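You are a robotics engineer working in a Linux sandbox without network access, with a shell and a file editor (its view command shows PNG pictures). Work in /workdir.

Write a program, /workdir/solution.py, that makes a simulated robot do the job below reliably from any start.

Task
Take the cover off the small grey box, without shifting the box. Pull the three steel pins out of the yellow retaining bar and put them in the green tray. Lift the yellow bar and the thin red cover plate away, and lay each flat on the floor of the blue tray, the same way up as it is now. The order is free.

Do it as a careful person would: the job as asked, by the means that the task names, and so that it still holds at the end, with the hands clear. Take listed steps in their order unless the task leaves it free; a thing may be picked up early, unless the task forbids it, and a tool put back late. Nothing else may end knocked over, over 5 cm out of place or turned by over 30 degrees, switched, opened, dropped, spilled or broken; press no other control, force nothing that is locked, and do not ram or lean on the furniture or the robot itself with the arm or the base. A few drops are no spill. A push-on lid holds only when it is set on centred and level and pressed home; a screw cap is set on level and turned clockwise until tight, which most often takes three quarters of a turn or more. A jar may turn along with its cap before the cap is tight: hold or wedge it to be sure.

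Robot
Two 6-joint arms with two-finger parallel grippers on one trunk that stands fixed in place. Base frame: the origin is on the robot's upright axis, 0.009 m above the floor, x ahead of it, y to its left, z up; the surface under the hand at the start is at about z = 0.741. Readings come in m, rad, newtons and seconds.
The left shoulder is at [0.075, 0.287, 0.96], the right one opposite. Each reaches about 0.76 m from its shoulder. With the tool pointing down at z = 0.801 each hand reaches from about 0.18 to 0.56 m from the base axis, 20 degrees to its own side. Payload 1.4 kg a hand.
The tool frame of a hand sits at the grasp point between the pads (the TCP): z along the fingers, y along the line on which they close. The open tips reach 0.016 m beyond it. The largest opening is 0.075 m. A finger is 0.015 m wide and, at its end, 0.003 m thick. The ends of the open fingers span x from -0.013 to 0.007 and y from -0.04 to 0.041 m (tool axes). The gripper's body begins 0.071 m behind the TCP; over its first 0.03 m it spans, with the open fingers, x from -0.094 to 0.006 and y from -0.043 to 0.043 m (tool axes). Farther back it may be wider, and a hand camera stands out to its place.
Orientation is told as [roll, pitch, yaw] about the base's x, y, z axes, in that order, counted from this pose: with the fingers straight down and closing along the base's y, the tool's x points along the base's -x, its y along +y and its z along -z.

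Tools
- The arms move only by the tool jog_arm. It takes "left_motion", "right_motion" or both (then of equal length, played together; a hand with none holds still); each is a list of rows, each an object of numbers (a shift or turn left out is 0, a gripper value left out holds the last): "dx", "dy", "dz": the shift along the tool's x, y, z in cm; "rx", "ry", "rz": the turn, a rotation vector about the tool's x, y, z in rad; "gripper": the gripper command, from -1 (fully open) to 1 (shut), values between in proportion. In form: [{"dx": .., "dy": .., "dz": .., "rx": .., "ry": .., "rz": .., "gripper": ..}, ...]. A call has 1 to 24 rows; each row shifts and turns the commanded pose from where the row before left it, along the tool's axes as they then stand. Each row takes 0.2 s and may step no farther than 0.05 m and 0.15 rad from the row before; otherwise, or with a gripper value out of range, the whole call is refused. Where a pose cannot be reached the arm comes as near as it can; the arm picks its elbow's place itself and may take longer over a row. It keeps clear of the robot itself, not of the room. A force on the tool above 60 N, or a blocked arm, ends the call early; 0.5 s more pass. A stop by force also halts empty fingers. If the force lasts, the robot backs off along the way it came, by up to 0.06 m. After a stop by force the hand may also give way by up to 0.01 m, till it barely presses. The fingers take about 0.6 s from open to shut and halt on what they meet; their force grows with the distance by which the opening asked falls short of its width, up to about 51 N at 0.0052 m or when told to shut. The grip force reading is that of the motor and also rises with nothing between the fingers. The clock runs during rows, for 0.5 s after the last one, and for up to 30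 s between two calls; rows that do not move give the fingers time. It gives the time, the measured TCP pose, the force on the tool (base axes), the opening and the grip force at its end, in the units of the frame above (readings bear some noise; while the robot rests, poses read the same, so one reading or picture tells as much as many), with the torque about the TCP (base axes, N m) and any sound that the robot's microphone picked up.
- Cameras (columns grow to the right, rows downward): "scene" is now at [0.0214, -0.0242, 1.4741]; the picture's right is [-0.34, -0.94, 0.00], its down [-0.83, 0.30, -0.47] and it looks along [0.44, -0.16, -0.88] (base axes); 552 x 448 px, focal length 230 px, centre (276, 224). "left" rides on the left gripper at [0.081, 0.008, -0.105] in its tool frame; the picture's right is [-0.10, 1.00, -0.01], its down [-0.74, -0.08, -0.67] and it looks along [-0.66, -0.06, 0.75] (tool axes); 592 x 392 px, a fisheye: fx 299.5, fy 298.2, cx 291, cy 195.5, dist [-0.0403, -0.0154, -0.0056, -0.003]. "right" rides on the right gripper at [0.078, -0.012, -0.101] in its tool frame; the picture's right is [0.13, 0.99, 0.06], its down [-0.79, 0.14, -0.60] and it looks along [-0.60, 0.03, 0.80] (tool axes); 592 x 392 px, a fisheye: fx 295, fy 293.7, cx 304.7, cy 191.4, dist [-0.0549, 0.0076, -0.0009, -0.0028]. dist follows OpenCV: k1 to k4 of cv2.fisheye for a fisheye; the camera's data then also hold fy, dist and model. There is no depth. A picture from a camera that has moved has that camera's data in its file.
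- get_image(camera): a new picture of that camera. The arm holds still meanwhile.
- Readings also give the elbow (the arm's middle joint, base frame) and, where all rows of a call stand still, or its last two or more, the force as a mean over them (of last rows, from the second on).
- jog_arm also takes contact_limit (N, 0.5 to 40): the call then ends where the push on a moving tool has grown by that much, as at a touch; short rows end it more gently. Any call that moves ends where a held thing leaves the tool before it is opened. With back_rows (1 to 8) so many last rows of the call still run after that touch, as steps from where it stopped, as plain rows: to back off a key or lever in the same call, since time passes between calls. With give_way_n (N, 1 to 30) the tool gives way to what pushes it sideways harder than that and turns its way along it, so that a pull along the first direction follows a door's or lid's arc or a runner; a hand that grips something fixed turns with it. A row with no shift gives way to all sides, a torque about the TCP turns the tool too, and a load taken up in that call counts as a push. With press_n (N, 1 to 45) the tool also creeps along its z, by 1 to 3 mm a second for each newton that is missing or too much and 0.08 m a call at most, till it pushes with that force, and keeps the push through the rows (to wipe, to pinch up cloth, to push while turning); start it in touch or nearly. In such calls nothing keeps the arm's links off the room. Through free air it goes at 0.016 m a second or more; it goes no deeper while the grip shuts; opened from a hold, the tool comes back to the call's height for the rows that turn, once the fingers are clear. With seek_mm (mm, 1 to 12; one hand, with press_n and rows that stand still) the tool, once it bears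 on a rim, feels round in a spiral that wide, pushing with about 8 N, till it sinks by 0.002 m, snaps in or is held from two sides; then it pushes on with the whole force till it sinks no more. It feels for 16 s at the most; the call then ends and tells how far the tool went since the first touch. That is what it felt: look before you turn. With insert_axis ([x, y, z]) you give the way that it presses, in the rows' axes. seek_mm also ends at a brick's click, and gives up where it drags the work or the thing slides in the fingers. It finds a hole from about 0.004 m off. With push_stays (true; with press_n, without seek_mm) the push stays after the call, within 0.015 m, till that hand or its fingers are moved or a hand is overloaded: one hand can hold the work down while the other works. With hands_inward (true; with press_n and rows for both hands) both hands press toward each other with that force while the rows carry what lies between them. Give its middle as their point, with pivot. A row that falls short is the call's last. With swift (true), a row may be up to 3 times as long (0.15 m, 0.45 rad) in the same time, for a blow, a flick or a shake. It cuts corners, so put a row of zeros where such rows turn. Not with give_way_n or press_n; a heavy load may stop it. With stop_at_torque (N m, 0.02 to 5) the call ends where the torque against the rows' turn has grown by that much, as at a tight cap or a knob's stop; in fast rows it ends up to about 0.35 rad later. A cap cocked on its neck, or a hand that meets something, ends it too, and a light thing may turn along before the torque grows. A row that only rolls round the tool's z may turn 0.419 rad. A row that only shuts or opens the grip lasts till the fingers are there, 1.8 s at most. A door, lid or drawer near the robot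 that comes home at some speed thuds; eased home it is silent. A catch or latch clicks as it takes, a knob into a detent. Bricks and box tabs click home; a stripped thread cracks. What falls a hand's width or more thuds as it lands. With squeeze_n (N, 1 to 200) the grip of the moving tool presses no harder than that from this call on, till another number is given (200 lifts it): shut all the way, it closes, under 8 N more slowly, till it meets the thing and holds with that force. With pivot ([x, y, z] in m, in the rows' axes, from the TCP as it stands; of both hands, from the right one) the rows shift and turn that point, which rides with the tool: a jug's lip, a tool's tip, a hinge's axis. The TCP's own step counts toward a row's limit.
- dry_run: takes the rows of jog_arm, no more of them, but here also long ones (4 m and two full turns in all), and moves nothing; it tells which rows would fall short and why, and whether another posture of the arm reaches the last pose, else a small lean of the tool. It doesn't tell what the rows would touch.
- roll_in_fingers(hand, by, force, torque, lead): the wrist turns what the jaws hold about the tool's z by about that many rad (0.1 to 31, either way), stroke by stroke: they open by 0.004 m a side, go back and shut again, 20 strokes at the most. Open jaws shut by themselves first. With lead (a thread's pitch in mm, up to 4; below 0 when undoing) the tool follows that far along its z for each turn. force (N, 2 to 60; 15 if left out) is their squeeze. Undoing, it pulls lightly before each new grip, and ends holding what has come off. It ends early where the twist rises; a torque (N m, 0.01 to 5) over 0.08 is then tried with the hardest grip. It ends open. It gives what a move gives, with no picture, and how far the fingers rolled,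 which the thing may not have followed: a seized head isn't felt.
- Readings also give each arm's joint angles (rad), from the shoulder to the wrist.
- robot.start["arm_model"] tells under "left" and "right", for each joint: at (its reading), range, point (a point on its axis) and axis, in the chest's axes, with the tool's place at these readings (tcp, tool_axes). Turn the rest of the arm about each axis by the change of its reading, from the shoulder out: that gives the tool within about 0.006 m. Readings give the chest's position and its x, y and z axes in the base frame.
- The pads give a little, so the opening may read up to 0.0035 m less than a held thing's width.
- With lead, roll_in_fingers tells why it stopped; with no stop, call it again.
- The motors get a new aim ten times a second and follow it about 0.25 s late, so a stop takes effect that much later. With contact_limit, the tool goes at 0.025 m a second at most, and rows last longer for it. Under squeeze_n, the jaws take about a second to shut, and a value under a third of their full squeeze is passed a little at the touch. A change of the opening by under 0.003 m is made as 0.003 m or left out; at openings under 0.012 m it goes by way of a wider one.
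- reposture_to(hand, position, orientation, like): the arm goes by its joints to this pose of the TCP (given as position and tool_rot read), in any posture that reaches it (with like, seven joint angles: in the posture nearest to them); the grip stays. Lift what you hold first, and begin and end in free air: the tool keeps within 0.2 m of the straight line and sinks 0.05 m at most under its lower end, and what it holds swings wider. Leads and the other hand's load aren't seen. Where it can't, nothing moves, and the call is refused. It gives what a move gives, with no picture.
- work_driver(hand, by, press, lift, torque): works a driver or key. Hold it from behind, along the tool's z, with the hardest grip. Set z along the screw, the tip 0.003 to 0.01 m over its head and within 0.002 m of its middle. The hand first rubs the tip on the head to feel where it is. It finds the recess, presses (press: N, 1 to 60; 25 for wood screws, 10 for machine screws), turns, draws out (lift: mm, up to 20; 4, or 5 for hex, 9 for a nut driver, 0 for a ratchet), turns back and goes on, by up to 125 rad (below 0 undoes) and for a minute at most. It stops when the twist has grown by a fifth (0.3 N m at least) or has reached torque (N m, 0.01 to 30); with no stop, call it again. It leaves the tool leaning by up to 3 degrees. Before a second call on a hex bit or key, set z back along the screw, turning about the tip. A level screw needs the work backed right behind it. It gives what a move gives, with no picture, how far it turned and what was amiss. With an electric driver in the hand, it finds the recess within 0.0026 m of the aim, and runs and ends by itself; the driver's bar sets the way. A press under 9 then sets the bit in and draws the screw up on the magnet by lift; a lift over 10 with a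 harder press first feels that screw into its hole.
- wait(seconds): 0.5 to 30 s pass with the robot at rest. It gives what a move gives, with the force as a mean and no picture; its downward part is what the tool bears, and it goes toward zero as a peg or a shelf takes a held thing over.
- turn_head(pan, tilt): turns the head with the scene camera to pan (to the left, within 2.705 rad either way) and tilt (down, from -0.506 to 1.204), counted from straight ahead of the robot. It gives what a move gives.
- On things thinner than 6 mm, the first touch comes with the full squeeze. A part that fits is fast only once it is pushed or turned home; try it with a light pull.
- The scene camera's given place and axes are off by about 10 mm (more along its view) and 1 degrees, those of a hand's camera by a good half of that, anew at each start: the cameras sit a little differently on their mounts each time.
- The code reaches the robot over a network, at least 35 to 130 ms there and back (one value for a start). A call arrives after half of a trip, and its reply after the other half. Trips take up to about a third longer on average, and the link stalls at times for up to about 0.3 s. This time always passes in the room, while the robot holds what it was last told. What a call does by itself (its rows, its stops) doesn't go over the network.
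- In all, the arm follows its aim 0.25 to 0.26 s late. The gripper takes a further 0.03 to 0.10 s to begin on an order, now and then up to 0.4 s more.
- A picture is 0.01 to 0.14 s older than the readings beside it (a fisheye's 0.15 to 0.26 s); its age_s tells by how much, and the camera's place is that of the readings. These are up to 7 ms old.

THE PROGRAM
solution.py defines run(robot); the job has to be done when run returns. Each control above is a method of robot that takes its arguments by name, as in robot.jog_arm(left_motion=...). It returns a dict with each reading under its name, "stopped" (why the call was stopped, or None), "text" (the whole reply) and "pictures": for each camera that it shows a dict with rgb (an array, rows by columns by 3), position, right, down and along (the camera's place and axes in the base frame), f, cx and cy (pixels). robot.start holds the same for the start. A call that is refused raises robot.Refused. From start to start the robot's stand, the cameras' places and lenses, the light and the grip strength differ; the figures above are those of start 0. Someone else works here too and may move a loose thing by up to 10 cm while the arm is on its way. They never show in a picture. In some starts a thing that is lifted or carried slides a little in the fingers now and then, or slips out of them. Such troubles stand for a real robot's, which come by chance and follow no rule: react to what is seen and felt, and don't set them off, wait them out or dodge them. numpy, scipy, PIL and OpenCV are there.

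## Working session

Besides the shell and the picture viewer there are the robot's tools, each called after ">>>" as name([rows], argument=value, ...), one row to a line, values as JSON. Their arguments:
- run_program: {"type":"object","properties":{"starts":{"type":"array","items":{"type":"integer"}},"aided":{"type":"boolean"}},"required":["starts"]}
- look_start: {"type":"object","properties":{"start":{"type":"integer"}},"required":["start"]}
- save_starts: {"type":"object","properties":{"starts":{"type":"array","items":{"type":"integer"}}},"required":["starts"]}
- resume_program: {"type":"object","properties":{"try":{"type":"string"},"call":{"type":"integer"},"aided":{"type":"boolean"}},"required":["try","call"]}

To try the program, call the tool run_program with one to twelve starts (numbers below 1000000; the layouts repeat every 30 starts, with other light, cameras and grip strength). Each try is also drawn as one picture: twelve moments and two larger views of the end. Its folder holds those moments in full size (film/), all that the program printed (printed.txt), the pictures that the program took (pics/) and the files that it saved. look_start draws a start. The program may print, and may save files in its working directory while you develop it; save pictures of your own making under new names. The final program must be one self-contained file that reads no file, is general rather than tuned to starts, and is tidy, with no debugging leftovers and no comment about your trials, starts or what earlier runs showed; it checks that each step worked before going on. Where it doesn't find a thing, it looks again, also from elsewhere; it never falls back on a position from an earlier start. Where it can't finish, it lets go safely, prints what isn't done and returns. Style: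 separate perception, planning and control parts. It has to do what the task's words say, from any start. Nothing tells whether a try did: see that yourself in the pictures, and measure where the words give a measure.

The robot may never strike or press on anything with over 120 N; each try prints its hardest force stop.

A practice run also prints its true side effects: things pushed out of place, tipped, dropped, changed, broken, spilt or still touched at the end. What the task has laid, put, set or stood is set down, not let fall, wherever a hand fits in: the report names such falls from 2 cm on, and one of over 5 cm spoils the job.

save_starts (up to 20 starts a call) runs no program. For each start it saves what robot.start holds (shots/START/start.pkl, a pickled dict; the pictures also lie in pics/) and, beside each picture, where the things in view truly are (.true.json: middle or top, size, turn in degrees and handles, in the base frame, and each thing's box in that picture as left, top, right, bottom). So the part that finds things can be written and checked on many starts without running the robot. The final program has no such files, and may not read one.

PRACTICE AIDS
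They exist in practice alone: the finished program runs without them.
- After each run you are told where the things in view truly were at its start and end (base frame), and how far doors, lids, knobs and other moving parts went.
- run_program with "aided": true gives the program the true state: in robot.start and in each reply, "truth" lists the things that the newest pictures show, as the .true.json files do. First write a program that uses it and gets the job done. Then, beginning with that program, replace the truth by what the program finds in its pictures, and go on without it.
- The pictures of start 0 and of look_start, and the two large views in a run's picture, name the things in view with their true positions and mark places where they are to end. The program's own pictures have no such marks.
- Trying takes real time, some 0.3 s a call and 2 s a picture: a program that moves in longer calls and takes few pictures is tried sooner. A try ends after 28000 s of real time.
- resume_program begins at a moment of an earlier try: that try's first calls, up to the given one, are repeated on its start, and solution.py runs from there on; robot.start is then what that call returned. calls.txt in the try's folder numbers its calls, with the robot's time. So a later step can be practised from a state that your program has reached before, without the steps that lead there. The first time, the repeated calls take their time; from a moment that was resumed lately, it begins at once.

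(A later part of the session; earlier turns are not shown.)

>>> run_program(starts=[51,52,53,54,55,56,57,58,59,63,64,65], aided=true)

```text
start 51: the program ran to its end; ended at 302 s after 192 calls; force stops 0; side effects: none; picture: runs/021_start51/film.png
truly, at the start (base frame, m): dowel pin middle [0.527, 0.047, 0.843], turned -131.0 degrees; pass tray top [0.392, 0.091, 0.761], turned -41.0 degrees; dowel pin middle [0.49, 0.005, 0.843], turned -131.0 degrees; dowel pin middle [0.453, -0.037, 0.843], turned -131.0 degrees; dowel pin holder middle [0.49, 0.005, 0.829], turned -131.0 degrees; workpiece tray top [0.61, -0.1, 0.761], turned -131.0 degrees; blank plate middle [0.49, 0.005, 0.819], turned -131.0 degrees; controller module middle [0.49, 0.005, 0.787], turned -41.0 degrees; pass tray middle [0.392, 0.091, 0.77], turned -41.0 degrees; workpiece tray middle [0.61, -0.1, 0.764], turned -131.0 degrees; cap screw middle [0.604, 0.157, 0.765], turned -163.0 degrees
truly, at the end (base frame, m): dowel pin middle [0.419, 0.109, 0.779], turned -132.0 degrees; pass tray top [0.392, 0.091, 0.761], turned -41.0 degrees; dowel pin middle [0.383, 0.106, 0.779], turned -101.0 degrees; dowel pin middle [0.375, 0.073, 0.779], turned -129.0 degrees; dowel pin holder middle [0.606, -0.104, 0.769], turned -176.0 degrees; workpiece tray top [0.61, -0.1, 0.761], turned -131.0 degrees; blank plate middle [0.607, -0.05, 0.763], turned -131.0 degrees; controller module middle [0.49, 0.005, 0.787], turned -41.0 degrees; pass tray middle [0.392, 0.091, 0.77], turned -41.0 degrees; cap screw middle [0.604, 0.157, 0.765], turned -163.0 degrees
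Done: the pins are in the green tray, and the bar and the plate lie flat in the blue tray.

start 52: the program ran to its end; ended at 308 s after 194 calls; force stops 0; side effects: none; picture: runs/021_start52/film.png
truly, at the start (base frame, m): dowel pin middle [0.52, -0.008, 0.844], turned -137.0 degrees; pass tray top [0.391, 0.05, 0.762], turned -47.0 degrees; dowel pin middle [0.479, -0.046, 0.844], turned -137.0 degrees; dowel pin middle [0.438, -0.084, 0.844], turned -137.0 degrees; dowel pin holder middle [0.479, -0.046, 0.83], turned -137.0 degrees; workpiece tray top [0.587, -0.164, 0.762], turned -137.0 degrees; blank plate middle [0.479, -0.046, 0.82], turned -137.0 degrees; controller module middle [0.479, -0.046, 0.788], turned -47.0 degrees; pass tray middle [0.391, 0.05, 0.77], turned -47.0 degrees; workpiece tray middle [0.587, -0.164, 0.765], turned -137.0 degrees; cap screw middle [0.533, 0.179, 0.765], turned 178.0 degrees
truly, at the end (base frame, m): dowel pin middle [0.421, 0.068, 0.78], turned -138.0 degrees; pass tray top [0.391, 0.05, 0.762], turned -47.0 degrees; dowel pin middle [0.387, 0.069, 0.78], turned -138.0 degrees; dowel pin middle [0.375, 0.034, 0.78], turned -137.0 degrees; dowel pin holder middle [0.589, -0.162, 0.77], turned -177.0 degrees; workpiece tray top [0.587, -0.164, 0.762], turned -137.0 degrees; blank plate middle [0.585, -0.215, 0.764], turned -137.0 degrees; controller module middle [0.479, -0.046, 0.788], turned -47.0 degrees; cap screw middle [0.533, 0.179, 0.765], turned 178.0 degrees; pass tray middle [0.391, 0.05, 0.77], turned -47.0 degrees; workpiece tray middle [0.587, -0.164, 0.765], turned -137.0 degrees
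Done: the pins are in the green tray, and the bar and the plate lie flat in the blue tray.

start 53: the program ran to its end; ended at 305 s after 194 calls; force stops 0; side effects: none; picture: runs/021_start53/film.png
truly, at the start (base frame, m): dowel pin middle [0.521, 0.037, 0.836], turned -95.0 degrees; pass tray top [0.387, -0.008, 0.754], turned -5.0 degrees; dowel pin middle [0.516, -0.019, 0.836], turned -95.0 degrees; dowel pin middle [0.512, -0.075, 0.836], turned -95.0 degrees; dowel pin holder middle [0.516, -0.019, 0.822], turned -95.0 degrees; workpiece tray top [0.676, -0.032, 0.754], turned -95.0 degrees; blank plate middle [0.516, -0.019, 0.812], turned -95.0 degrees; controller module middle [0.516, -0.019, 0.78], turned -5.0 degrees; pass tray middle [0.387, -0.008, 0.762], turned -5.0 degrees; cap screw middle [0.441, 0.225, 0.757], turned -138.0 degrees
truly, at the end (base frame, m): dowel pin middle [0.391, 0.025, 0.772], turned -95.0 degrees; pass tray top [0.387, -0.008, 0.754], turned -5.0 degrees; dowel pin middle [0.411, -0.01, 0.772], turned -94.0 degrees; dowel pin middle [0.383, -0.033, 0.772], turned -94.0 degrees; dowel pin holder middle [0.677, -0.04, 0.762], turned -139.0 degrees; workpiece tray top [0.676, -0.032, 0.754], turned -95.0 degrees; blank plate middle [0.654, -0.003, 0.756], turned -140.0 degrees; controller module middle [0.516, -0.019, 0.78], turned -5.0 degrees; cap screw middle [0.441, 0.225, 0.757], turned -138.0 degrees; pass tray middle [0.387, -0.008, 0.762], turned -5.0 degrees
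Done: the pins are in the green tray, and the bar and the plate lie flat in the blue tray.

start 54: the program ran to its end; ended at 299 s after 193 calls; force stops 0; side effects: none; picture: runs/021_start54/film.png
truly, at the start (base frame, m): dowel pin middle [0.518, 0.073, 0.84], turned -129.0 degrees; pass tray top [0.381, 0.111, 0.758], turned -39.0 degrees; dowel pin middle [0.483, 0.03, 0.84], turned -129.0 degrees; dowel pin middle [0.448, -0.014, 0.84], turned -129.0 degrees; dowel pin holder middle [0.483, 0.03, 0.826], turned -129.0 degrees; workpiece tray top [0.608, -0.07, 0.758], turned -129.0 degrees; blank plate middle [0.483, 0.03, 0.816], turned -129.0 degrees; controller module middle [0.483, 0.03, 0.784], turned -39.0 degrees; pass tray middle [0.381, 0.111, 0.767], turned -39.0 degrees; cap screw middle [0.528, 0.255, 0.762], turned -87.0 degrees; workpiece tray middle [0.608, -0.07, 0.761], turned -129.0 degrees
truly, at the end (base frame, m): dowel pin middle [0.396, 0.131, 0.776], turned -129.0 degrees; pass tray top [0.381, 0.111, 0.758], turned -39.0 degrees; dowel pin middle [0.393, 0.101, 0.776], turned -99.0 degrees; dowel pin middle [0.361, 0.084, 0.776], turned -129.0 degrees; dowel pin holder middle [0.604, -0.073, 0.766], turned -174.0 degrees; workpiece tray top [0.608, -0.07, 0.758], turned -129.0 degrees; blank plate middle [0.601, -0.02, 0.76], turned -128.0 degrees; controller module middle [0.483, 0.03, 0.784], turned -39.0 degrees; cap screw middle [0.528, 0.255, 0.762], turned -87.0 degrees; pass tray middle [0.381, 0.111, 0.767], turned -39.0 degrees
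Done: the pins are in the green tray, and the bar and the plate lie flat in the blue tray.

start 55: the program ran to its end; ended at 283 s after 184 calls; force stops 0; side effects: none; picture: runs/021_start55/film.png
truly, at the start (base frame, m): dowel pin middle [0.545, 0.031, 0.841], turned -136.0 degrees; pass tray top [0.414, 0.086, 0.759], turned -46.0 degrees; dowel pin holder middle [0.504, -0.008, 0.827], turned -136.0 degrees; workpiece tray top [0.615, -0.123, 0.759], turned -136.0 degrees; blank plate middle [0.504, -0.008, 0.817], turned -136.0 degrees; controller module middle [0.504, -0.008, 0.785], turned -46.0 degrees; pass tray middle [0.414, 0.086, 0.768], turned -46.0 degrees; cap screw middle [0.644, 0.182, 0.763], turned 168.0 degrees; workpiece tray middle [0.615, -0.123, 0.762], turned -136.0 degrees
truly, at the end (base frame, m): dowel pin middle [0.431, 0.104, 0.777], turned -136.0 degrees; pass tray top [0.414, 0.086, 0.759], turned -46.0 degrees; dowel pin middle [0.395, 0.037, 0.777], turned -137.0 degrees; dowel pin middle [0.384, 0.071, 0.777], turned -136.0 degrees; dowel pin holder middle [0.58, -0.084, 0.767], turned -136.0 degrees; workpiece tray top [0.615, -0.123, 0.759], turned -136.0 degrees; blank plate middle [0.615, -0.149, 0.761], turned -151.0 degrees; controller module middle [0.504, -0.008, 0.785], turned -46.0 degrees; pass tray middle [0.414, 0.086, 0.768], turned -46.0 degrees
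Done: the pins are in the green tray, and the bar and the plate lie flat in the blue tray.

start 56: the program ran to its end; ended at 439 s after 274 calls; force stops 0; side effects: none; picture: runs/021_start56/film.png
truly, at the start (base frame, m): dowel pin middle [0.547, 0.037, 0.845], turned -135.0 degrees; pass tray top [0.416, 0.09, 0.763], turned -45.0 degrees; dowel pin middle [0.468, -0.042, 0.845], turned -135.0 degrees; dowel pin holder middle [0.507, -0.002, 0.831], turned -135.0 degrees; workpiece tray top [0.62, -0.116, 0.763], turned -135.0 degrees; blank plate middle [0.507, -0.002, 0.821], turned -135.0 degrees; controller module middle [0.507, -0.002, 0.789], turned -45.0 degrees; pass tray middle [0.416, 0.09, 0.772], turned -45.0 degrees; cap screw middle [0.561, 0.241, 0.766], turned -104.0 degrees; workpiece tray middle [0.62, -0.116, 0.766], turned -135.0 degrees
truly, at the end (base frame, m): dowel pin middle [0.44, 0.114, 0.781], turned -135.0 degrees; pass tray top [0.416, 0.09, 0.763], turned -45.0 degrees; dowel pin middle [0.399, 0.039, 0.781], turned -105.0 degrees; dowel pin middle [0.401, 0.076, 0.781], turned -135.0 degrees; dowel pin holder middle [0.619, -0.12, 0.771], turned 179.0 degrees; workpiece tray top [0.62, -0.116, 0.763], turned -135.0 degrees; blank plate middle [0.618, -0.069, 0.765], turned -135.0 degrees; controller module middle [0.507, -0.002, 0.789], turned -45.0 degrees; pass tray middle [0.416, 0.09, 0.772], turned -45.0 degrees; cap screw middle [0.561, 0.241, 0.766], turned -104.0 degrees
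Trouble: stopped in row 15 (right hand): the held thing left the tool; the commanded pose is now the measured one
Trouble: the fingers have no good hold on the red plate
Done: the pins are in the green tray, and the bar and the plate lie flat in the blue tray.
Not checked: the plate slipped out on the way, and its two faces look alike.

start 57: the program ran to its end; ended at 427 s after 263 calls; force stops 0; side effects: none; picture: runs/021_start57/film.png
truly, at the start (base frame, m): dowel pin middle [0.555, 0.027, 0.835], turned -136.0 degrees; pass tray top [0.425, 0.083, 0.753], turned -46.0 degrees; dowel pin middle [0.474, -0.05, 0.835], turned -136.0 degrees; dowel pin holder middle [0.515, -0.012, 0.821], turned -136.0 degrees; workpiece tray top [0.625, -0.127, 0.753], turned -136.0 degrees; blank plate middle [0.515, -0.012, 0.811], turned -136.0 degrees; controller module middle [0.515, -0.012, 0.779], turned -46.0 degrees; pass tray middle [0.425, 0.083, 0.762], turned -46.0 degrees; cap screw middle [0.579, 0.156, 0.756], turned -88.0 degrees; workpiece tray middle [0.625, -0.127, 0.756], turned -136.0 degrees
truly, at the end (base frame, m): dowel pin middle [0.445, 0.099, 0.771], turned -137.0 degrees; pass tray top [0.425, 0.083, 0.753], turned -46.0 degrees; dowel pin middle [0.408, 0.033, 0.771], turned -137.0 degrees; dowel pin middle [0.396, 0.068, 0.771], turned -136.0 degrees; dowel pin holder middle [0.621, -0.132, 0.761], turned 178.0 degrees; workpiece tray top [0.625, -0.127, 0.753], turned -136.0 degrees; blank plate middle [0.624, -0.078, 0.755], turned -137.0 degrees; controller module middle [0.515, -0.012, 0.779], turned -46.0 degrees; pass tray middle [0.425, 0.083, 0.762], turned -46.0 degrees; cap screw middle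 [0.579, 0.156, 0.756], turned -88.0 degrees
Trouble: stopped in row 7 (right hand): the held thing left the tool; the commanded pose is now the measured one
Trouble: stopped in row 6 (right hand): the held thing left the tool; the commanded pose is now the measured one
Done: the pins are in the green tray, and the bar and the plate lie flat in the blue tray.
Not checked: the plate slipped out on the way, and its two faces look alike.

start 58: the program ran to its end; ended at 404 s after 252 calls; force stops 0; side effects: none; picture: runs/021_start58/film.png
truly, at the start (base frame, m): dowel pin middle [0.537, 0.01, 0.832], turned -136.0 degrees; pass tray top [0.406, 0.065, 0.75], turned -46.0 degrees; dowel pin middle [0.496, -0.029, 0.832], turned -136.0 degrees; dowel pin middle [0.456, -0.068, 0.832], turned -136.0 degrees; dowel pin holder middle [0.496, -0.029, 0.818], turned -136.0 degrees; workpiece tray top [0.607, -0.144, 0.75], turned -136.0 degrees; blank plate middle [0.496, -0.029, 0.808], turned -136.0 degrees; controller module middle [0.496, -0.029, 0.776], turned -46.0 degrees; pass tray middle [0.406, 0.065, 0.759], turned -46.0 degrees; workpiece tray middle [0.607, -0.144, 0.753], turned -136.0 degrees
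truly, at the end (base frame, m): dowel pin middle [0.435, 0.084, 0.768], turned -137.0 degrees; pass tray top [0.406, 0.065, 0.75], turned -46.0 degrees; dowel pin middle [0.357, 0.049, 0.768], turned -138.0 degrees; dowel pin middle [0.391, 0.049, 0.768], turned -136.0 degrees; dowel pin holder middle [0.608, -0.141, 0.758], turned -176.0 degrees; workpiece tray top [0.607, -0.144, 0.75], turned -136.0 degrees; blank plate middle [0.607, -0.195, 0.752], turned -136.0 degrees; controller module middle [0.496, -0.029, 0.776], turned -46.0 degrees; pass tray middle [0.406, 0.065, 0.759], turned -46.0 degrees; cap screw middle [0.621, 0.211, 0.753], turned -83.0 degrees
Trouble: stopped in row 16 (right hand): the held thing left the tool; the commanded pose is now the measured one
Done: the pins are in the green tray, and the bar and the plate lie flat in the blue tray.
Not checked: the plate slipped out on the way, and its two faces look alike.

start 59: the program ran to its end; ended at 390 s after 246 calls; force stops 0; side effects: none; picture: runs/021_start59/film.png
truly, at the start (base frame, m): dowel pin middle [0.557, 0.031, 0.834], turned -135.0 degrees; pass tray top [0.425, 0.084, 0.752], turned -45.0 degrees; dowel pin holder middle [0.517, -0.008, 0.82], turned -135.0 degrees; workpiece tray top [0.629, -0.122, 0.752], turned -135.0 degrees; blank plate middle [0.517, -0.008, 0.81], turned -135.0 degrees; controller module middle [0.517, -0.008, 0.778], turned -45.0 degrees; pass tray middle [0.425, 0.084, 0.761], turned -45.0 degrees; cap screw middle [0.58, 0.148, 0.755], turned -119.0 degrees; workpiece tray middle [0.629, -0.122, 0.755], turned -135.0 degrees
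truly, at the end (base frame, m): dowel pin middle [0.442, 0.104, 0.77], turned -136.0 degrees; pass tray top [0.425, 0.084, 0.752], turned -45.0 degrees; dowel pin middle [0.43, 0.068, 0.77], turned -166.0 degrees; dowel pin middle [0.398, 0.068, 0.77], turned -132.0 degrees; dowel pin holder middle [0.626, -0.126, 0.76], turned 180.0 degrees; workpiece tray top [0.629, -0.122, 0.752], turned -135.0 degrees; blank plate middle [0.628, -0.074, 0.754], turned -136.0 degrees; controller module middle [0.517, -0.008, 0.778], turned -45.0 degrees; pass tray middle [0.425, 0.084, 0.761], turned -45.0 degrees; cap screw middle [0.58, 0.148, 0.755], turned -119.0 degrees
Trouble: the fingers have no good hold on the red plate
Done: the pins are in the green tray, and the bar and the plate lie flat in the blue tray.

start 63: the program ran to its end; ended at 300 s after 188 calls; force stops 0; side effects: none; picture: runs/021_start63/film.png
truly, at the start (base frame, m): dowel pin middle [0.532, -0.037, 0.83], turned -139.0 degrees; pass tray top [0.405, 0.025, 0.748], turned -49.0 degrees; dowel pin middle [0.447, -0.11, 0.83], turned -139.0 degrees; dowel pin holder middle [0.49, -0.074, 0.816], turned -139.0 degrees; workpiece tray top [0.594, -0.195, 0.748], turned -139.0 degrees; blank plate middle [0.49, -0.074, 0.806], turned -139.0 degrees; controller module middle [0.49, -0.074, 0.774], turned -49.0 degrees; pass tray middle [0.405, 0.025, 0.757], turned -49.0 degrees; workpiece tray middle [0.594, -0.195, 0.751], turned -139.0 degrees; cap screw middle [0.593, 0.157, 0.752], turned -111.0 degrees
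truly, at the end (base frame, m): dowel pin middle [0.434, 0.039, 0.766], turned -140.0 degrees; pass tray top [0.405, 0.025, 0.748], turned -49.0 degrees; dowel pin middle [0.353, 0.011, 0.766], turned -139.0 degrees; dowel pin middle [0.393, 0.013, 0.766], turned -139.0 degrees; dowel pin holder middle [0.59, -0.197, 0.756], turned 176.0 degrees; workpiece tray top [0.594, -0.195, 0.748], turned -139.0 degrees; blank plate middle [0.599, -0.146, 0.75], turned -140.0 degrees; controller module middle [0.49, -0.073, 0.774], turned -49.0 degrees; workpiece tray middle [0.594, -0.195, 0.751], turned -139.0 degrees; pass tray middle [0.405, 0.025, 0.757], turned -49.0 degrees; cap screw middle [0.593, 0.157, 0.752], turned -111.0 degrees
Done: the pins are in the green tray, and the bar and the plate lie flat in the blue tray.

start 64: the program ran to its end; ended at 297 s after 191 calls; force stops 0; side effects: none; picture: runs/021_start64/film.png
truly, at the start (base frame, m): dowel pin middle [0.527, 0.035, 0.83], turned -129.0 degrees; pass tray top [0.39, 0.073, 0.748], turned -39.0 degrees; dowel pin middle [0.491, -0.009, 0.83], turned -129.0 degrees; dowel pin middle [0.456, -0.052, 0.83], turned -129.0 degrees; dowel pin holder middle [0.491, -0.009, 0.816], turned -129.0 degrees; workpiece tray top [0.616, -0.11, 0.748], turned -129.0 degrees; blank plate middle [0.491, -0.009, 0.806], turned -129.0 degrees; controller module middle [0.491, -0.009, 0.774], turned -39.0 degrees; pass tray middle [0.39, 0.073, 0.757], turned -39.0 degrees; workpiece tray middle [0.616, -0.11, 0.751], turned -129.0 degrees
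truly, at the end (base frame, m): dowel pin middle [0.417, 0.093, 0.766], turned -129.0 degrees; pass tray top [0.39, 0.073, 0.748], turned -39.0 degrees; dowel pin middle [0.384, 0.088, 0.766], turned -100.0 degrees; dowel pin middle [0.377, 0.055, 0.766], turned -129.0 degrees; dowel pin holder middle [0.612, -0.114, 0.756], turned -174.0 degrees; workpiece tray top [0.616, -0.11, 0.748], turned -129.0 degrees; blank plate middle [0.614, -0.06, 0.75], turned -129.0 degrees; controller module middle [0.491, -0.009, 0.774], turned -39.0 degrees; pass tray middle [0.39, 0.073, 0.757], turned -39.0 degrees; cap screw middle [0.609, 0.255, 0.751], turned -95.0 degrees
Done: the pins are in the green tray, and the bar and the plate lie flat in the blue tray.

start 65: the program ran to its end; ended at 292 s after 188 calls; force stops 0; side effects: none; picture: runs/021_start65/film.png
truly, at the start (base frame, m): dowel pin middle [0.522, 0.058, 0.831], turned -132.0 degrees; pass tray top [0.388, 0.102, 0.749], turned -42.0 degrees; dowel pin middle [0.448, -0.026, 0.831], turned -132.0 degrees; dowel pin holder middle [0.485, 0.016, 0.817], turned -132.0 degrees; workpiece tray top [0.604, -0.09, 0.749], turned -132.0 degrees; blank plate middle [0.485, 0.016, 0.807], turned -132.0 degrees; controller module middle [0.485, 0.016, 0.775], turned -42.0 degrees; pass tray middle [0.388, 0.102, 0.757], turned -42.0 degrees; cap screw middle [0.562, 0.263, 0.752], turned -163.0 degrees; workpiece tray middle [0.604, -0.09, 0.752], turned -132.0 degrees
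truly, at the end (base frame, m): dowel pin middle [0.405, 0.12, 0.767], turned -132.0 degrees; pass tray top [0.388, 0.102, 0.749], turned -42.0 degrees; dowel pin middle [0.372, 0.051, 0.767], turned -132.0 degrees; dowel pin middle [0.362, 0.086, 0.767], turned -130.0 degrees; dowel pin holder middle [0.604, -0.096, 0.757], turned -177.0 degrees; workpiece tray top [0.604, -0.09, 0.749], turned -132.0 degrees; blank plate middle [0.603, -0.042, 0.751], turned -131.0 degrees; controller module middle [0.485, 0.016, 0.775], turned -42.0 degrees; pass tray middle [0.388, 0.102, 0.757], turned -42.0 degrees; cap screw middle [0.562, 0.263, 0.752], turned -163.0 degrees
Done: the pins are in the green tray, and the bar and the plate lie flat in the blue tray.
```

```bash
cd /workdir && ls && wc -l src/*.py && cat build.sh && ls runs | tail -15
```

```text
__pycache__
build.sh
dev
list.txt
mont.py
pics
runs
shots
solution.py
src
src_bak1
start0
t_f.py
t_fi.py
t_fi2.py
t_fi3.py
t_k.py
t_k2.py
t_list.py
t_list2.py
t_list3.py
t_m.py
t_p1.py
t_plan.py
t_v1.py
t_v2.py
v
  199 src/0_geometry.py
  137 src/1_shapes.py
  646 src/2_perception.py
  293 src/3_planning.py
  146 src/4_control.py
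  319 src/5_task.py
 1740 total
#!/bin/sh
cd /workdir; cat src/*.py > solution.py; [ "$1" = dev ] && cat dev/rec.py $2 >> solution.py; python3 -m py_compile solution.py && wc -l solution.py
020_start48
020_start49
020_start50
021_start51
021_start52
021_start53
021_start54
021_start55
021_start56
021_start57
021_start58
021_start59
021_start63
021_start64
021_start65
```

```bash
cd /workdir && ls src && cat src/$(ls src | sed -n 1p) src/$(ls src | sed -n 2p)
```

```text
0_geometry.py
1_shapes.py
2_perception.py
3_planning.py
4_control.py
5_task.py
"""Take the pins, the retaining bar and the cover plate off the grey box.

Perception fits the outlines of the known parts to every picture; one Kalman
filter holds the parts' poses together with the errors of the arms and cameras.
Planning picks grasps, set-down spots and paths that are within reach and clear
of everything.  Control steers the soft joints there.  The job repeats "look,
move the next part, check" until every part is seen where it belongs.

Poses are 4x4 matrices in metres, in the base frame lowered to the table top.
"""
from collections import Counter, namedtuple
from contextlib import suppress

import cv2
import numpy as np
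from scipy.spatial.transform import Rotation

# --------------------------------------------------------------------------
# Geometry
# --------------------------------------------------------------------------

MM = 0.001
DEG = np.pi / 180
X, Y, Z = np.eye(3)
TABLE_GUESS = 0.75 * Z  # the cameras find how far the robot stands off this
TOOL_DOWN = np.diag([-1.0, 1.0, -1.0])


def norm(v):
    return np.linalg.norm(v, axis=-1)


def unit(v):
    return v / (norm(v)[..., None] + 1e-12)


def dot(a, b):
    return (a * b).sum(-1)


def times(matrix, v):
    return (matrix @ np.asarray(v)[..., None])[..., 0]


def rotation(vector):
    vector = np.asarray(vector, float)
    return Rotation.from_rotvec(vector.reshape(-1, 3)).as_matrix().reshape(vector.shape + (3,))


def turn(axis, angle):
    return rotation(np.asarray(angle)[..., None] * axis)


def angle_about(axis, a, b):
    """The turn about the axis that takes direction a to direction b."""
    return np.arctan2(dot(np.cross(a, b), axis), dot(a, b) - dot(a, axis) * dot(b, axis))


def frame(position=(0, 0, 0), axes=np.eye(3)):
    position = np.asarray(position, float)
    pose = np.zeros(np.broadcast_shapes(position.shape[:-1], axes.shape[:-2]) + (4, 4))
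    pose[..., :3, :3], pose[..., :3, 3], pose[..., 3, 3] = axes, position, 1
    return pose


def origin(pose):
    return pose[..., :3, 3]


def axes_of(pose):
    return pose[..., :3, :3]


def yaw_of(pose):
    return np.arctan2(pose[..., 1, 0], pose[..., 0, 0])


def tilt_of(pose):
    return np.arccos(np.clip(pose[..., 2, 2], -1, 1))


def inverse(pose):
    back = axes_of(pose).swapaxes(-1, -2)
    return frame(-times(back, origin(pose)), back)


def apply(pose, points):
    return np.asarray(points) @ axes_of(pose).swapaxes(-1, -2) + origin(pose)[..., None, :]


def shifted(pose, shift):
    return frame(origin(pose) + shift, axes_of(pose))


def raised(pose, height):
    return shifted(pose, np.asarray(height)[..., None] * Z)


def half_turned(pose, axis):
    return pose @ frame(axes=turn(axis, np.pi))


def nudged(pose, change):
    """The pose shifted by change[:3] and turned about its own origin by change[3:]."""
    return frame(origin(pose) + change[..., :3], rotation(change[..., 3:]) @ axes_of(pose))


def difference(goal, pose):
    """The nudge that takes the pose to the goal."""
    relative = axes_of(goal) @ axes_of(pose).swapaxes(-1, -2)
    vector = Rotation.from_matrix(relative.reshape(-1, 3, 3)).as_rotvec()
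    return np.concatenate([origin(goal) - origin(pose), vector.reshape(relative.shape[:-1])], -1)


def line(start, goal, step, turn_step=0.1):
    """Evenly spaced poses after the start, up to and including the goal."""
    change = difference(goal, start)
    count = int(max(norm(change[:3]) / step, norm(change[3:]) / turn_step)) + 1
    return nudged(start, np.arange(1, count + 1)[:, None] / count * change)


def polyline(corners, step):
    return np.concatenate([line(a, b, step) for a, b in zip(corners, corners[1:])])


def grid(*values):
    """Every combination of the values, one to a row."""
    return np.stack(np.meshgrid(*values, indexing="ij"), -1).reshape(-1, len(values))


def in_work_area(points):
    """Whether points lie in front of the robot and not far beyond its reach."""
    return (points[..., 0] > 0.2) & (np.abs(points[..., 1]) < 0.5) & (norm(points) < 0.9)


def hand_axes(heading, lean):
    """Tool axes with level jaws and the fingers leaning from straight down toward a heading."""
    return turn(Z, heading) @ turn(-Y, lean) @ TOOL_DOWN


class Kinematics:
    """One arm: a base yaw, three parallel pitch joints and two wrist axes that cross."""

    def __init__(self, start, side):
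        model = start["arm_model"][side]
        used = [i for i, axis in enumerate(model["axis"]) if any(axis)]
        chest = np.array(start["chest position"]) - TABLE_GUESS
        self.home, self.limits, points, axes = (
            np.array(model[key], float)[used] for key in ("at", "range", "point", "axis"))
        self.points, self.axes = points + chest, unit(axes)
        tool_axes = Rotation.from_matrix(np.transpose(model["tool_axes"])).as_matrix()
        self.tool = frame(model["tcp"] + chest, tool_axes)
        self.shoulder = self.points[0]

    def forward(self, q):
        """The tool's pose, a point on each joint's axis, and those axes."""
        carried, points, axes = np.broadcast_to(np.eye(4), q.shape[:-1] + (4, 4)), [], []
        for i, (point, axis) in enumerate(zip(self.points, self.axes)):
            points.append(times(axes_of(carried), point) + origin(carried))
            axes.append(times(axes_of(carried), axis))
            swing = turn(axis, q[..., i] - self.home[i])
            carried = carried @ frame(point - times(swing, point), swing)
        return carried @ self.tool, np.stack(points, -2), np.stack(axes, -2)

    def jacobian(self, q):
        pose, points, axes = self.forward(q)
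        shifts = np.cross(axes, origin(pose)[..., None, :] - points)
        return np.concatenate([shifts, axes], -1).swapaxes(-1, -2)

    def solve(self, pose):
        """Joint angles for the pose; beyond reach they are those of the stretched arm."""
        p, (yaw_axis, pitch_axis, _, _, side_axis, roll_axis) = self.points, self.axes
        crossing = p[5] + roll_axis * dot(p[4] - p[5], roll_axis)
        moved = pose @ inverse(self.tool)
        wrist = times(axes_of(moved), crossing) + origin(moved) - p[0]
        yaw = angle_about(yaw_axis, crossing - p[0], wrist)
        unturn = turn(yaw_axis, -yaw)
        rest = unturn @ axes_of(moved)
        pointing = times(rest, roll_axis)
        side = np.arccos(dot(pitch_axis, roll_axis)) - np.arccos(np.clip(dot(pitch_axis, pointing), -1, 1))
        side = side * np.sign(dot(pitch_axis, np.cross(side_axis, roll_axis)))
        pitch = angle_about(pitch_axis, times(turn(side_axis, side), roll_axis), pointing)
        roll = angle_about(roll_axis, pitch_axis @ rest, times(turn(side_axis, -side), pitch_axis))

        upper, fore = p[2] - p[1], p[3] - p[2]
        reach = times(unturn, wrist) + p[0] - p[1] - times(turn(pitch_axis, pitch), crossing - p[3])
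        cosine = (dot(reach, reach) - upper @ upper - fore @ fore) / (2 * norm(upper) * norm(fore))
        bend = angle_about(pitch_axis, upper, fore)
        elbow = np.sign(bend) * np.arccos(np.clip(cosine, -1, 1)) - bend
        lift = angle_about(pitch_axis, upper + times(turn(pitch_axis, elbow), fore), reach)
        q = self.home + np.stack([yaw, lift, elbow, pitch - lift - elbow, side, roll], -1)
        return (q + np.pi) % (2 * np.pi) - np.pi

    def slack(self, q):
        """The least angle left to a joint limit or to a nearly straight elbow."""
        to_limits = np.minimum(q - self.limits[:, 0], self.limits[:, 1] - q).min(-1)
        return np.minimum(to_limits, (q[..., 2] - 0.3) / 4)


# --------------------------------------------------------------------------
# Shapes
# --------------------------------------------------------------------------

Outline = namedtuple("Outline", "points normals tangents edges")


def joined(pieces):
    """One outline from straight or curved pieces of (points, normals, tangents)."""
    columns = zip(*((*np.broadcast_arrays(*piece), np.full(len(piece[0]), i)) for i, piece in enumerate(pieces)))
    return Outline(*map(np.concatenate, columns))


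def spread(half, step):
    count = int(np.clip(2 * half / step, 1, 60))
    return ((np.arange(count) + 0.5) / count * 2 - 1)[:, None] * half


class Block:
    """A box with rounded edges, its long side along x."""

    def __init__(self, size, bevel):
        self.half, self.bevel = np.array(size) * MM / 2, bevel * MM
        self.boxes = [(np.zeros(3), self.half)]

    def outline(self, eye, step):
        core, pieces = self.half - self.bevel, []
        for along, a, b in ((X, Y, Z), (Y, Z, X), (Z, X, Y)):
            for first, second in ((a, b), (a, -b), (-a, b), (-a, -b)):
                middle = (first + second) * core
                normal = unit(np.cross(along, eye - middle))
                normal *= np.sign(normal @ (first + second))
                if normal @ first >= 0 and normal @ second >= 0:
                    pieces.append((middle + self.bevel * normal + spread(core @ along, step) * along, normal, along))
        return joined(pieces)

    def straights(self, eyes):
        return zip((X, Y, Z), self.half)

    def farthest(self, directions):
        return np.sign(directions) * self.half

    def sketch(self, eyes):
        """A few points of the outline and their outward normals, for many eyes at once."""
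        points, normals = [], []
        for along, half in self.straights(eyes):
            for normal in unit(np.cross(along, [eyes, -eyes])):
                for shift in spread(half, self.half.max() / 3):
                    points.append(self.farthest(normal) + shift * along)
                    normals.append(normal)
        return np.stack(points, 1), np.stack(normals, 1)

    def rim(self):
        """Points along all edges."""
        points = grid(*(np.linspace(-h, h, int(h / (9 * MM)) + 2) for h in self.half))
        return points[np.isclose(np.abs(points), self.half).sum(1) > 1]


class Tray(Block):
    WALL, FLOOR, LABEL = 5 * MM, 4 * MM, 42 * MM

    def __init__(self, size):
        super().__init__(size, 1)
        self.inside = self.half[:2] - self.WALL
        self.boxes = []
        for side, thickness in ((X, self.WALL), (-X, self.WALL), (Y, self.WALL), (-Y, self.WALL), (-Z, self.FLOOR)):
            self.boxes.append((side * (self.half - thickness / 2), np.where(side, thickness / 2, self.half)))

    def outline(self, eye, step):
        """The outline without the middles of the lower edges, which a label may cover."""
        whole = super().outline(eye, step)
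        low = whole.points[:, 2] < self.bevel - self.half[2]
        keep = ~low | (np.abs(dot(whole.points, whole.tangents)) > self.LABEL)
        return Outline(*(column[keep] for column in whole))


class Rod(Block):
    """A chamfered cylinder along z."""

    def outline(self, eye, step):
        radius, length = self.half[0], self.half[2] - self.bevel
        facing, width = np.arctan2(eye[1], eye[0]), np.arccos(min(1, radius / norm(eye[:2])))
        pieces = []
        for sign in (-1, 1):
            normal = turn(Z, facing + sign * width) @ X
            pieces.append((radius * normal + spread(length, step) * Z, normal, Z))
            in_view = sign * eye[2] > length
            span = np.pi - width if in_view else width
            out = turn(Z, facing + np.pi * in_view + spread(span, step / radius)[:, 0]) @ X
            points, tangents = radius * out + sign * length * Z, np.cross(Z, out)
            normals = unit(np.cross(tangents, eye - points))
            pieces.append((points, normals * np.sign(dot(normals, out + sign * Z))[:, None], tangents))
        return joined(pieces)

    def straights(self, eyes):
        return zip((unit(np.cross(Z, eyes)), Z), self.half[1:])

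    def farthest(self, directions):
        return (unit(directions * (X + Y)) + np.sign(directions) * Z) * self.half


class Jaws:
    """Both fingers at some opening, in the tool frame."""

    WIDEST = 75 * MM
    # One finger's rim as the hand camera sees it, with y counted from the pad.
    RIM = MM * np.array([
        [-38.7, 1.76, -25.25], [-27.39, 1.01, -12.53], [-15.98, 0.25, 0.27], [-3.35, 0.35, 14.86],
        [7.11, 0.3, 14.62], [8.59, 1.73, 13.54], [8.12, 2.95, 13.32], [8.27, 7.36, -11.94],
        [8.54, 7.8, -14.35], [8.59, 15.18, -32.06], [8.64, 20.61, -45.08]])
    ROOT = MM * np.array([[9, 25, -55], [9, 26, -75], [-30, 26, -100], [-70, 3, -100], [-70, 3, -60]])
    PAD = MM * np.array([(x, 0, 16 - up) for up in range(25) for x in range(-25, 8) if x > -2.6 - 0.88 * up])

    def __init__(self, opening):
        finger = np.vstack([self.RIM, self.ROOT]) + opening / 2 * Y
        self.fingers = [finger, finger * [1, -1, 1]]

    def outline(self, eye, step):
        pieces = []
        for finger, sign in zip(self.fingers, (1, -1)):
            for a, b in zip(finger, finger[1:len(self.RIM)]):
                normal = sign * unit(np.cross(eye - a, b - a))
                points = (a + b) / 2 + spread(norm(b - a) / 2, min(step, norm(b - a) / 3.5)) * unit(b - a)
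                pieces.append((points, normal, unit(b - a)))
        return joined(pieces)


BOX = Block((100, 45, 60), 3)
PLATE = Block((60, 40, 4), 0.5)
BAR = Block((137, 25, 16), 1)
PIN = Rod((10, 10, 36), 0.5)
GREEN_TRAY = Tray((150, 100, 25))
BLUE_TRAY = Tray((160, 150, 14))
PIN_SEATS = MM * np.array([[-56, 0, 14], [56, 0, 14], [0, 0, 14]])  # in the bar's frame
BAR_SEAM = -3 * MM  # the height of a dark line round the bar
```

```bash
cd /workdir && sed -n 1,330p src/2_perception.py
```

```text
# --------------------------------------------------------------------------
# Perception
# --------------------------------------------------------------------------

LEAST_CONTRAST = {"blue": 0.15, "green": 0.08, "yellow": 0.15, "red": 0.25, "dark": 0.25, "grey": 0.08, "steel": 0.03}


def upright(shift, yaw):
    """Spread of a pose that rests on a known level surface."""
    return np.array([shift, shift, 0.1 * MM, 0.1 * DEG, 0.1 * DEG, yaw])


def anyhow(shift, angle):
    return np.repeat([shift, angle], 3)


CREEPING = np.array([0.15 * MM, 0.15 * MM, 0, 0, 0, 0.1 * DEG])  # between two pictures, at rest
SLIDING = np.array([1.5 * MM, 0.3 * MM, 1.5 * MM, 0.7 * DEG, 2 * DEG, 0.7 * DEG])  # and in the fingers


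def wrench(points, normals, pivot, axes=np.eye(3)):
    """How far each point moves along its normal for a nudge about the pivot, given in these axes."""
    return np.hstack([normals @ axes, np.cross(points - pivot, normals) @ axes])


class Belief:
    """Mean and covariance of everything that is estimated."""

    def __init__(self):
        self.mean, self.cov = np.zeros(0), np.zeros((0, 0))

    def add(self, sigma):
        slot = slice(len(self.mean), len(self.mean) + len(sigma))
        self.mean, self.cov = np.pad(self.mean, (0, len(sigma))), np.pad(self.cov, (0, len(sigma)))
        self.loosen(slot, sigma)
        return slot

    def snapshot(self):
        return self.mean.copy(), self.cov.copy()

    def restore(self, snapshot):
        self.mean, self.cov = map(np.copy, snapshot)

    def loosen(self, slot, sigma):
        self.cov[slot, slot] += np.diag(np.square(sigma))

    def forget(self, slot, sigma, keep=0.0):
        self.mean[slot] *= keep
        self.cov[slot] *= keep
        self.cov[:, slot] *= keep
        self.loosen(slot, sigma * np.sqrt(1 - keep ** 2))

    def sharpened(self, information):
        """The covariance after measurements that carry this information."""
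        cov = np.linalg.solve(np.eye(len(self.mean)) + self.cov @ information, self.cov)
        return (cov + cov.T) / 2


class Hand:
    """Where a hand and its camera truly are, given what the motors read."""

    PLAY = anyhow(1.3 * MM, 0.25 * DEG)

    def __init__(self, belief, start, side):
        self.belief, self.side = belief, side
        self.kinematics = Kinematics(start, side)
        self.reading = self.last_seen = self.kinematics.tool
        self.opening = start[side + "_opening"]
        self.given_mount = inverse(self.reading) @ given_pose(start["pictures"][side])
        self.mount_slot = belief.add(anyhow(6 * MM, 0.35 * DEG))
        joints, tool, base = np.full(6, 2 * DEG), anyhow(2 * MM, 1 * DEG), anyhow(12 * MM, 1 * DEG)
        self.slot = belief.add(np.concatenate([joints, tool, base, self.PLAY]))
        self.play_slot = slice(self.slot.stop - 6, self.slot.stop)
        # These errors turn the tool by degrees, yet leave the fingertips near their reading.
        at_tips = self.error_model(self.reading)[:3] / (MM * np.array([[7], [7], [12]]))
        information = np.zeros_like(belief.cov)
        information[self.slot, self.slot] = at_tips.T @ at_tips
        belief.cov = belief.sharpened(information)

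    def error_model(self, reading):
        """The tool's nudge for each unit of joint, tool, base and play error."""
        model = np.zeros(reading.shape[:-2] + (6, 24))
        model[..., :6] = self.kinematics.jacobian(self.kinematics.solve(reading))
        model[..., :3, 6:9] = model[..., 3:, 9:12] = axes_of(reading)
        model[..., 12:18] = model[..., 18:] = np.eye(6)
        model[..., :3, 15:18] = np.cross((origin(reading) - self.kinematics.shoulder)[..., None, :], np.eye(3))
        return model

    def error(self, reading):
        return self.error_model(reading) @ self.belief.mean[self.slot]

    def reading_for(self, pose):
        return nudged(pose, -self.error(nudged(pose, -self.error(pose))))

    def joints_for(self, pose):
        return self.kinematics.solve(self.reading_for(pose))

    def forget_play(self):
        """The gears' play is the less known the farther the hand has moved since its last picture."""
        moved = norm(difference(self.reading, self.last_seen) * anyhow(1, 0.15))
        self.belief.forget(self.play_slot, self.PLAY, 0.9 * np.exp(-moved / 0.1))
        self.last_seen = self.reading

    @property
    def pose(self):
        return nudged(self.reading, self.error(self.reading))

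    @property
    def mount(self):
        return nudged(self.given_mount, self.belief.mean[self.mount_slot])


class Thing:
    """A rigid thing whose pose is kept relative to its holder: a hand, another thing or none."""

    def __init__(self, belief, name, shape, colour):
        self.belief, self.name, self.shape, self.colour = belief, name, shape, colour
        self.slot = belief.add(anyhow(MM, DEG))
        self.holder, self.guess, self.last_pose = None, None, np.eye(4)

    def put(self, relative, sigma, holder=None):
        self.holder, self.guess = holder, relative
        self.belief.forget(self.slot, sigma)

    def lose(self):
        if self.known:
            self.last_pose = self.pose
        self.holder, self.guess = None, None

    @property
    def known(self):
        return self.guess is not None and getattr(self.holder, "known", True)

    @property
    def relative(self):
        return nudged(self.guess, self.belief.mean[self.slot])

    @property
    def pose(self):
        return self.holder.pose @ self.relative if self.holder else self.relative


def given_pose(picture):
    axes = np.transpose([picture["right"], picture["down"], picture["along"]])
    return frame(picture["position"] - TABLE_GUESS, Rotation.from_matrix(axes).as_matrix())


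def sample(image, pixels, outside=None):
    pixels = pixels.astype(np.float32)
    border = cv2.BORDER_REPLICATE if outside is None else cv2.BORDER_CONSTANT
    return cv2.remap(image, pixels[..., 0], pixels[..., 1], cv2.INTER_LINEAR, None, border, outside or 0)


class View:
    """A picture with its lens, its colour maps and the mask of what the robot hides."""

    def __init__(self, picture, hand):
        self.hand, self.given = hand, given_pose(picture)
        self.focal = np.array([picture["f"], picture.get("fy", picture["f"])])
        self.centre = np.array([picture["cx"], picture["cy"]]) - 0.5
        self.fisheye = picture["dist"] if picture.get("model") == "fisheye" else None
        self.rgb = np.asarray(picture["rgb"], np.float32)
        self.hidden = np.zeros(self.rgb.shape[:2], np.float32)
        level = np.log(cv2.GaussianBlur(self.rgb, (0, 0), 0.7) + 15)
        r, g, b = level.transpose(2, 0, 1)
        self.maps = {
            "blue": b - r - 0.25 * g,
            "green": 0.85 * g - (r + b) / 2 - 0.5 * np.maximum(np.abs(r - b) - 0.25, 0),
            "yellow": np.minimum(r, g) - b - np.maximum(np.abs(r - g - 0.08) - 0.1, 0),
            "red": r - np.maximum(g, b),
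            "dark": -level.max(2),
            "grey": level}

    def project(self, points):
        """Pixels of points that are given in the camera's frame."""
        flat, depth = points[..., :2], points[..., 2:]
        if self.fisheye is None:
            return flat / np.maximum(depth, 0.02) * self.focal + self.centre
        angle = np.arctan2(norm(flat)[..., None], depth)
        bent = angle * np.polyval([*self.fisheye[::-1], 1], np.minimum(angle, 1.25) ** 2)
        return unit(flat) * bent * self.focal + self.centre

    @property
    def off_centre(self):
        return (np.dstack(np.indices(self.hidden.shape)[::-1]) - self.centre) / self.focal

    def rays(self):
        """The direction in which each pixel looks."""
        angles = np.linspace(0, 1.25, 100)
        radii = (self.project(turn(Y, angles) @ Z)[:, 0] - self.centre[0]) / self.focal[0]
        angle = np.interp(norm(self.off_centre), radii, angles)[..., None]
        return np.dstack([unit(self.off_centre) * np.sin(angle), np.cos(angle)])

    def hide_own_hand(self):
        def pixels(points):
            return self.project(apply(inverse(self.hand.mount), points)).round().astype(np.int32)

        body = pixels(grid([0], np.linspace(-55, 55, 9), [-56]) * MM)
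        body = np.vstack([body, body[[-1, 0]] + np.int32([0, len(self.hidden)])])
        for polygon in [body] + [pixels(finger) for finger in Jaws(self.hand.opening).fingers]:
            cv2.fillPoly(self.hidden, [polygon], 1)
        self.hidden[norm(self.off_centre) > 0.97] = 1
        self.hidden = cv2.dilate(self.hidden, np.ones((7, 7)))

    def hide_balls(self, centres, radii):
        for centre, radius, pixel in zip(centres, radii, self.project(centres)):
            if centre[2] > radius:
                distance = centre[2] if self.fisheye is None else norm(centre)
                cv2.circle(self.hidden, tuple(map(int, pixel)), int(self.focal[0] * radius / distance) + 4, 1, -1)

    def across(self, image, pixels, normals, offsets, outside=None):
        """The image along each normal, averaged a little along the edge."""
        spots = pixels[:, None] + offsets[..., None] * normals[:, None]
        sideways = (normals[:, ::-1] * [1, -1])[:, None]
        return sum(sample(image, spots + shift * sideways, outside) for shift in (-1, 0, 1)) / 3

    def find_edges(self, colour, pixels, normals, reach):
        """How far out along each normal the colour ends, and how much to trust that (0 to 1)."""
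        offsets = np.arange(-np.ceil(reach.max()) - 2, np.ceil(reach.max()) + 2.1, 0.5)
        profile = self.across(self.maps[colour], pixels, normals, offsets)
        drop, offsets = (profile[:, :-8] - profile[:, 8:]) / LEAST_CONTRAST[colour], offsets[4:-4]
        if colour == "grey":
            drop = np.abs(drop).max(2)
        drop[self.across(self.hidden, pixels, normals, offsets, 1) > 0] = 0
        nearness = np.exp(-0.5 * (offsets / reach[:, None]) ** 2) * (np.abs(offsets) <= reach[:, None])
        best = (np.minimum(drop, 4 + 0.1 * drop) * nearness).argmax(1)
        contrast, found = drop[np.arange(len(best)), best], offsets[best]
        for _ in range(3):
            colours = self.across(self.rgb, pixels, normals, found[:, None] + np.linspace(-3, 3, 13)) + 5
            inner, outer = colours[:, :3].mean(1), colours[:, -3:].mean(1)
            change = inner - outer
            if colour not in ("dark", "grey"):  # go by hue alone, which shadows leave in place
                change = change - unit(inner + outer) * dot(change, unit(inner + outer))[:, None]
            share = dot(colours[:, 3:-3].mean(1) - outer, change) / (dot(inner - outer, change) + 1e-6)
            found = found + np.clip((share - 0.5) * 3.5, -0.6, 0.6)
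        glare = np.maximum(inner, outer).max(1) > 250
        return found, (contrast > 1) * np.minimum(contrast / 2.5, 1) ** 2 * np.where(glare, 0.2, 1)


Match = namedtuple("Match", "rows offsets trust edges pixels")
Support = namedtuple("Support", "share count")
UNSEEN = Support(0, 0)


def robust_normal_equations(match, residuals, width, weight):
    """Information and pull of a match; each edge may be off as a whole, and outliers fade."""
    w = weight * match.trust / (1 + (residuals / width) ** 2) ** 2 / width ** 2
    members = (match.edges == np.unique(match.edges)[:, None]) * w
    edge_trust = (members @ match.trust + 1e-9) / (members.sum(1) + 1e-9)
    shared = members @ match.rows
    damped = shared.T / (members.sum(1) + weight * edge_trust / (0.3 * width) ** 2)
    weighted = match.rows.T * w
    return weighted @ match.rows - damped @ shared, weighted @ match.offsets - damped @ (members @ match.offsets)


def free_range(things, starts, rays):
    """How far each ray gets before it meets one of the things, up to a few metres."""
    ranges = np.full(np.broadcast_shapes(starts.shape, rays.shape)[:-1], 9.0)
    for thing in things:
        pose = thing.pose
        own_starts, own_rays = (starts - origin(pose)) @ axes_of(pose), rays @ axes_of(pose) + 1e-12
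        margin = [2 * MM, 2 * MM, 0] if thing.shape is PIN else 0.3 * MM
        for middle, half in thing.shape.boxes:
            low, high = ((middle + sign * (half + margin) - own_starts) / own_rays for sign in (-1, 1))
            enter, leave = np.minimum(low, high).max(-1), np.maximum(low, high).min(-1)
            ranges = np.where((enter < leave) & (leave > 0), np.minimum(ranges, enter), ranges)
    return ranges


class World:
    """All that is known of the parts, the hands and the cameras."""

    def __init__(self, start):
        self.belief = belief = Belief()
        self.hands = {side: Hand(belief, start, side) for side in ("left", "right")}
        self.head_slot = belief.add(anyhow(14 * MM, 1.2 * DEG))
        self.green = Thing(belief, "green tray", GREEN_TRAY, "green")
        self.blue = Thing(belief, "blue tray", BLUE_TRAY, "blue")
        self.box = Thing(belief, "grey box", BOX, "grey")
        self.plate = Thing(belief, "red plate", PLATE, "red")
        self.bar = Thing(belief, "yellow bar", BAR, "yellow")
        self.pins = [Thing(belief, f"pin {i + 1}", PIN, "grey") for i in range(len(PIN_SEATS))]
        for pin, seat in zip(self.pins, PIN_SEATS):
            pin.put(frame(seat), upright(MM, DEG), self.bar)
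        self.stack = [self.bar, self.plate, self.box]  # from the top down, as far as still untouched
        self.support = {}  # for each thing, in the latest picture

    @property
    def things(self):
        return [t for t in (self.green, self.blue, self.box, self.plate, self.bar, *self.pins) if t.known]

    @property
    def parts(self):
        return [*self.pins, self.bar, self.plate]

    @property
    def load(self):
        return next((part for part in self.parts if isinstance(part.holder, Hand)), None)

    def unstack(self, part):
        self.stack = [thing for thing in self.stack if thing is not part]

    def tray_for(self, part):
        return self.green if part.shape is PIN else self.blue

    def lying_on(self, part):
        """The other parts that rest on this one or in it."""
        points = apply(part.pose, grid(*(spread(half, 5 * MM)[:, 0] for half in part.shape.half[:2]), [0]))
        return [p for p in self.parts if p is not part and p.known and free_range([p], points, Z).min() < 1]

    def ground(self, points):
        """The height of the topmost known surface at each point."""
        return np.maximum(1 - free_range(self.things, points * (X + Y) + Z, -Z), 0)

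    def is_placed(self, part):
        """Whether the part is within its tray's walls and, unless it is a pin, flat on the floor."""
        tray = self.tray_for(part)
        if not (part.known and tray.known) or part is self.load:
            return False
        pose = inverse(tray.pose) @ part.pose
        height = origin(pose)[2] + tray.shape.half[2] - Tray.FLOOR
        if part.shape is PIN:
            return (np.abs(origin(pose)[:2]) < tray.shape.inside).all() and height < PIN.half[2] + 4 * MM
        within = (np.abs(apply(pose, part.shape.rim())[:, :2]) < tray.shape.inside + MM).all()
        return within and tilt_of(pose) < 4 * DEG and abs(height - part.shape.half[2]) < 3 * MM

    def eye(self, view):
        if view.hand:
            return view.hand.pose @ view.hand.mount
        return nudged(view.given, self.belief.mean[self.head_slot])
```

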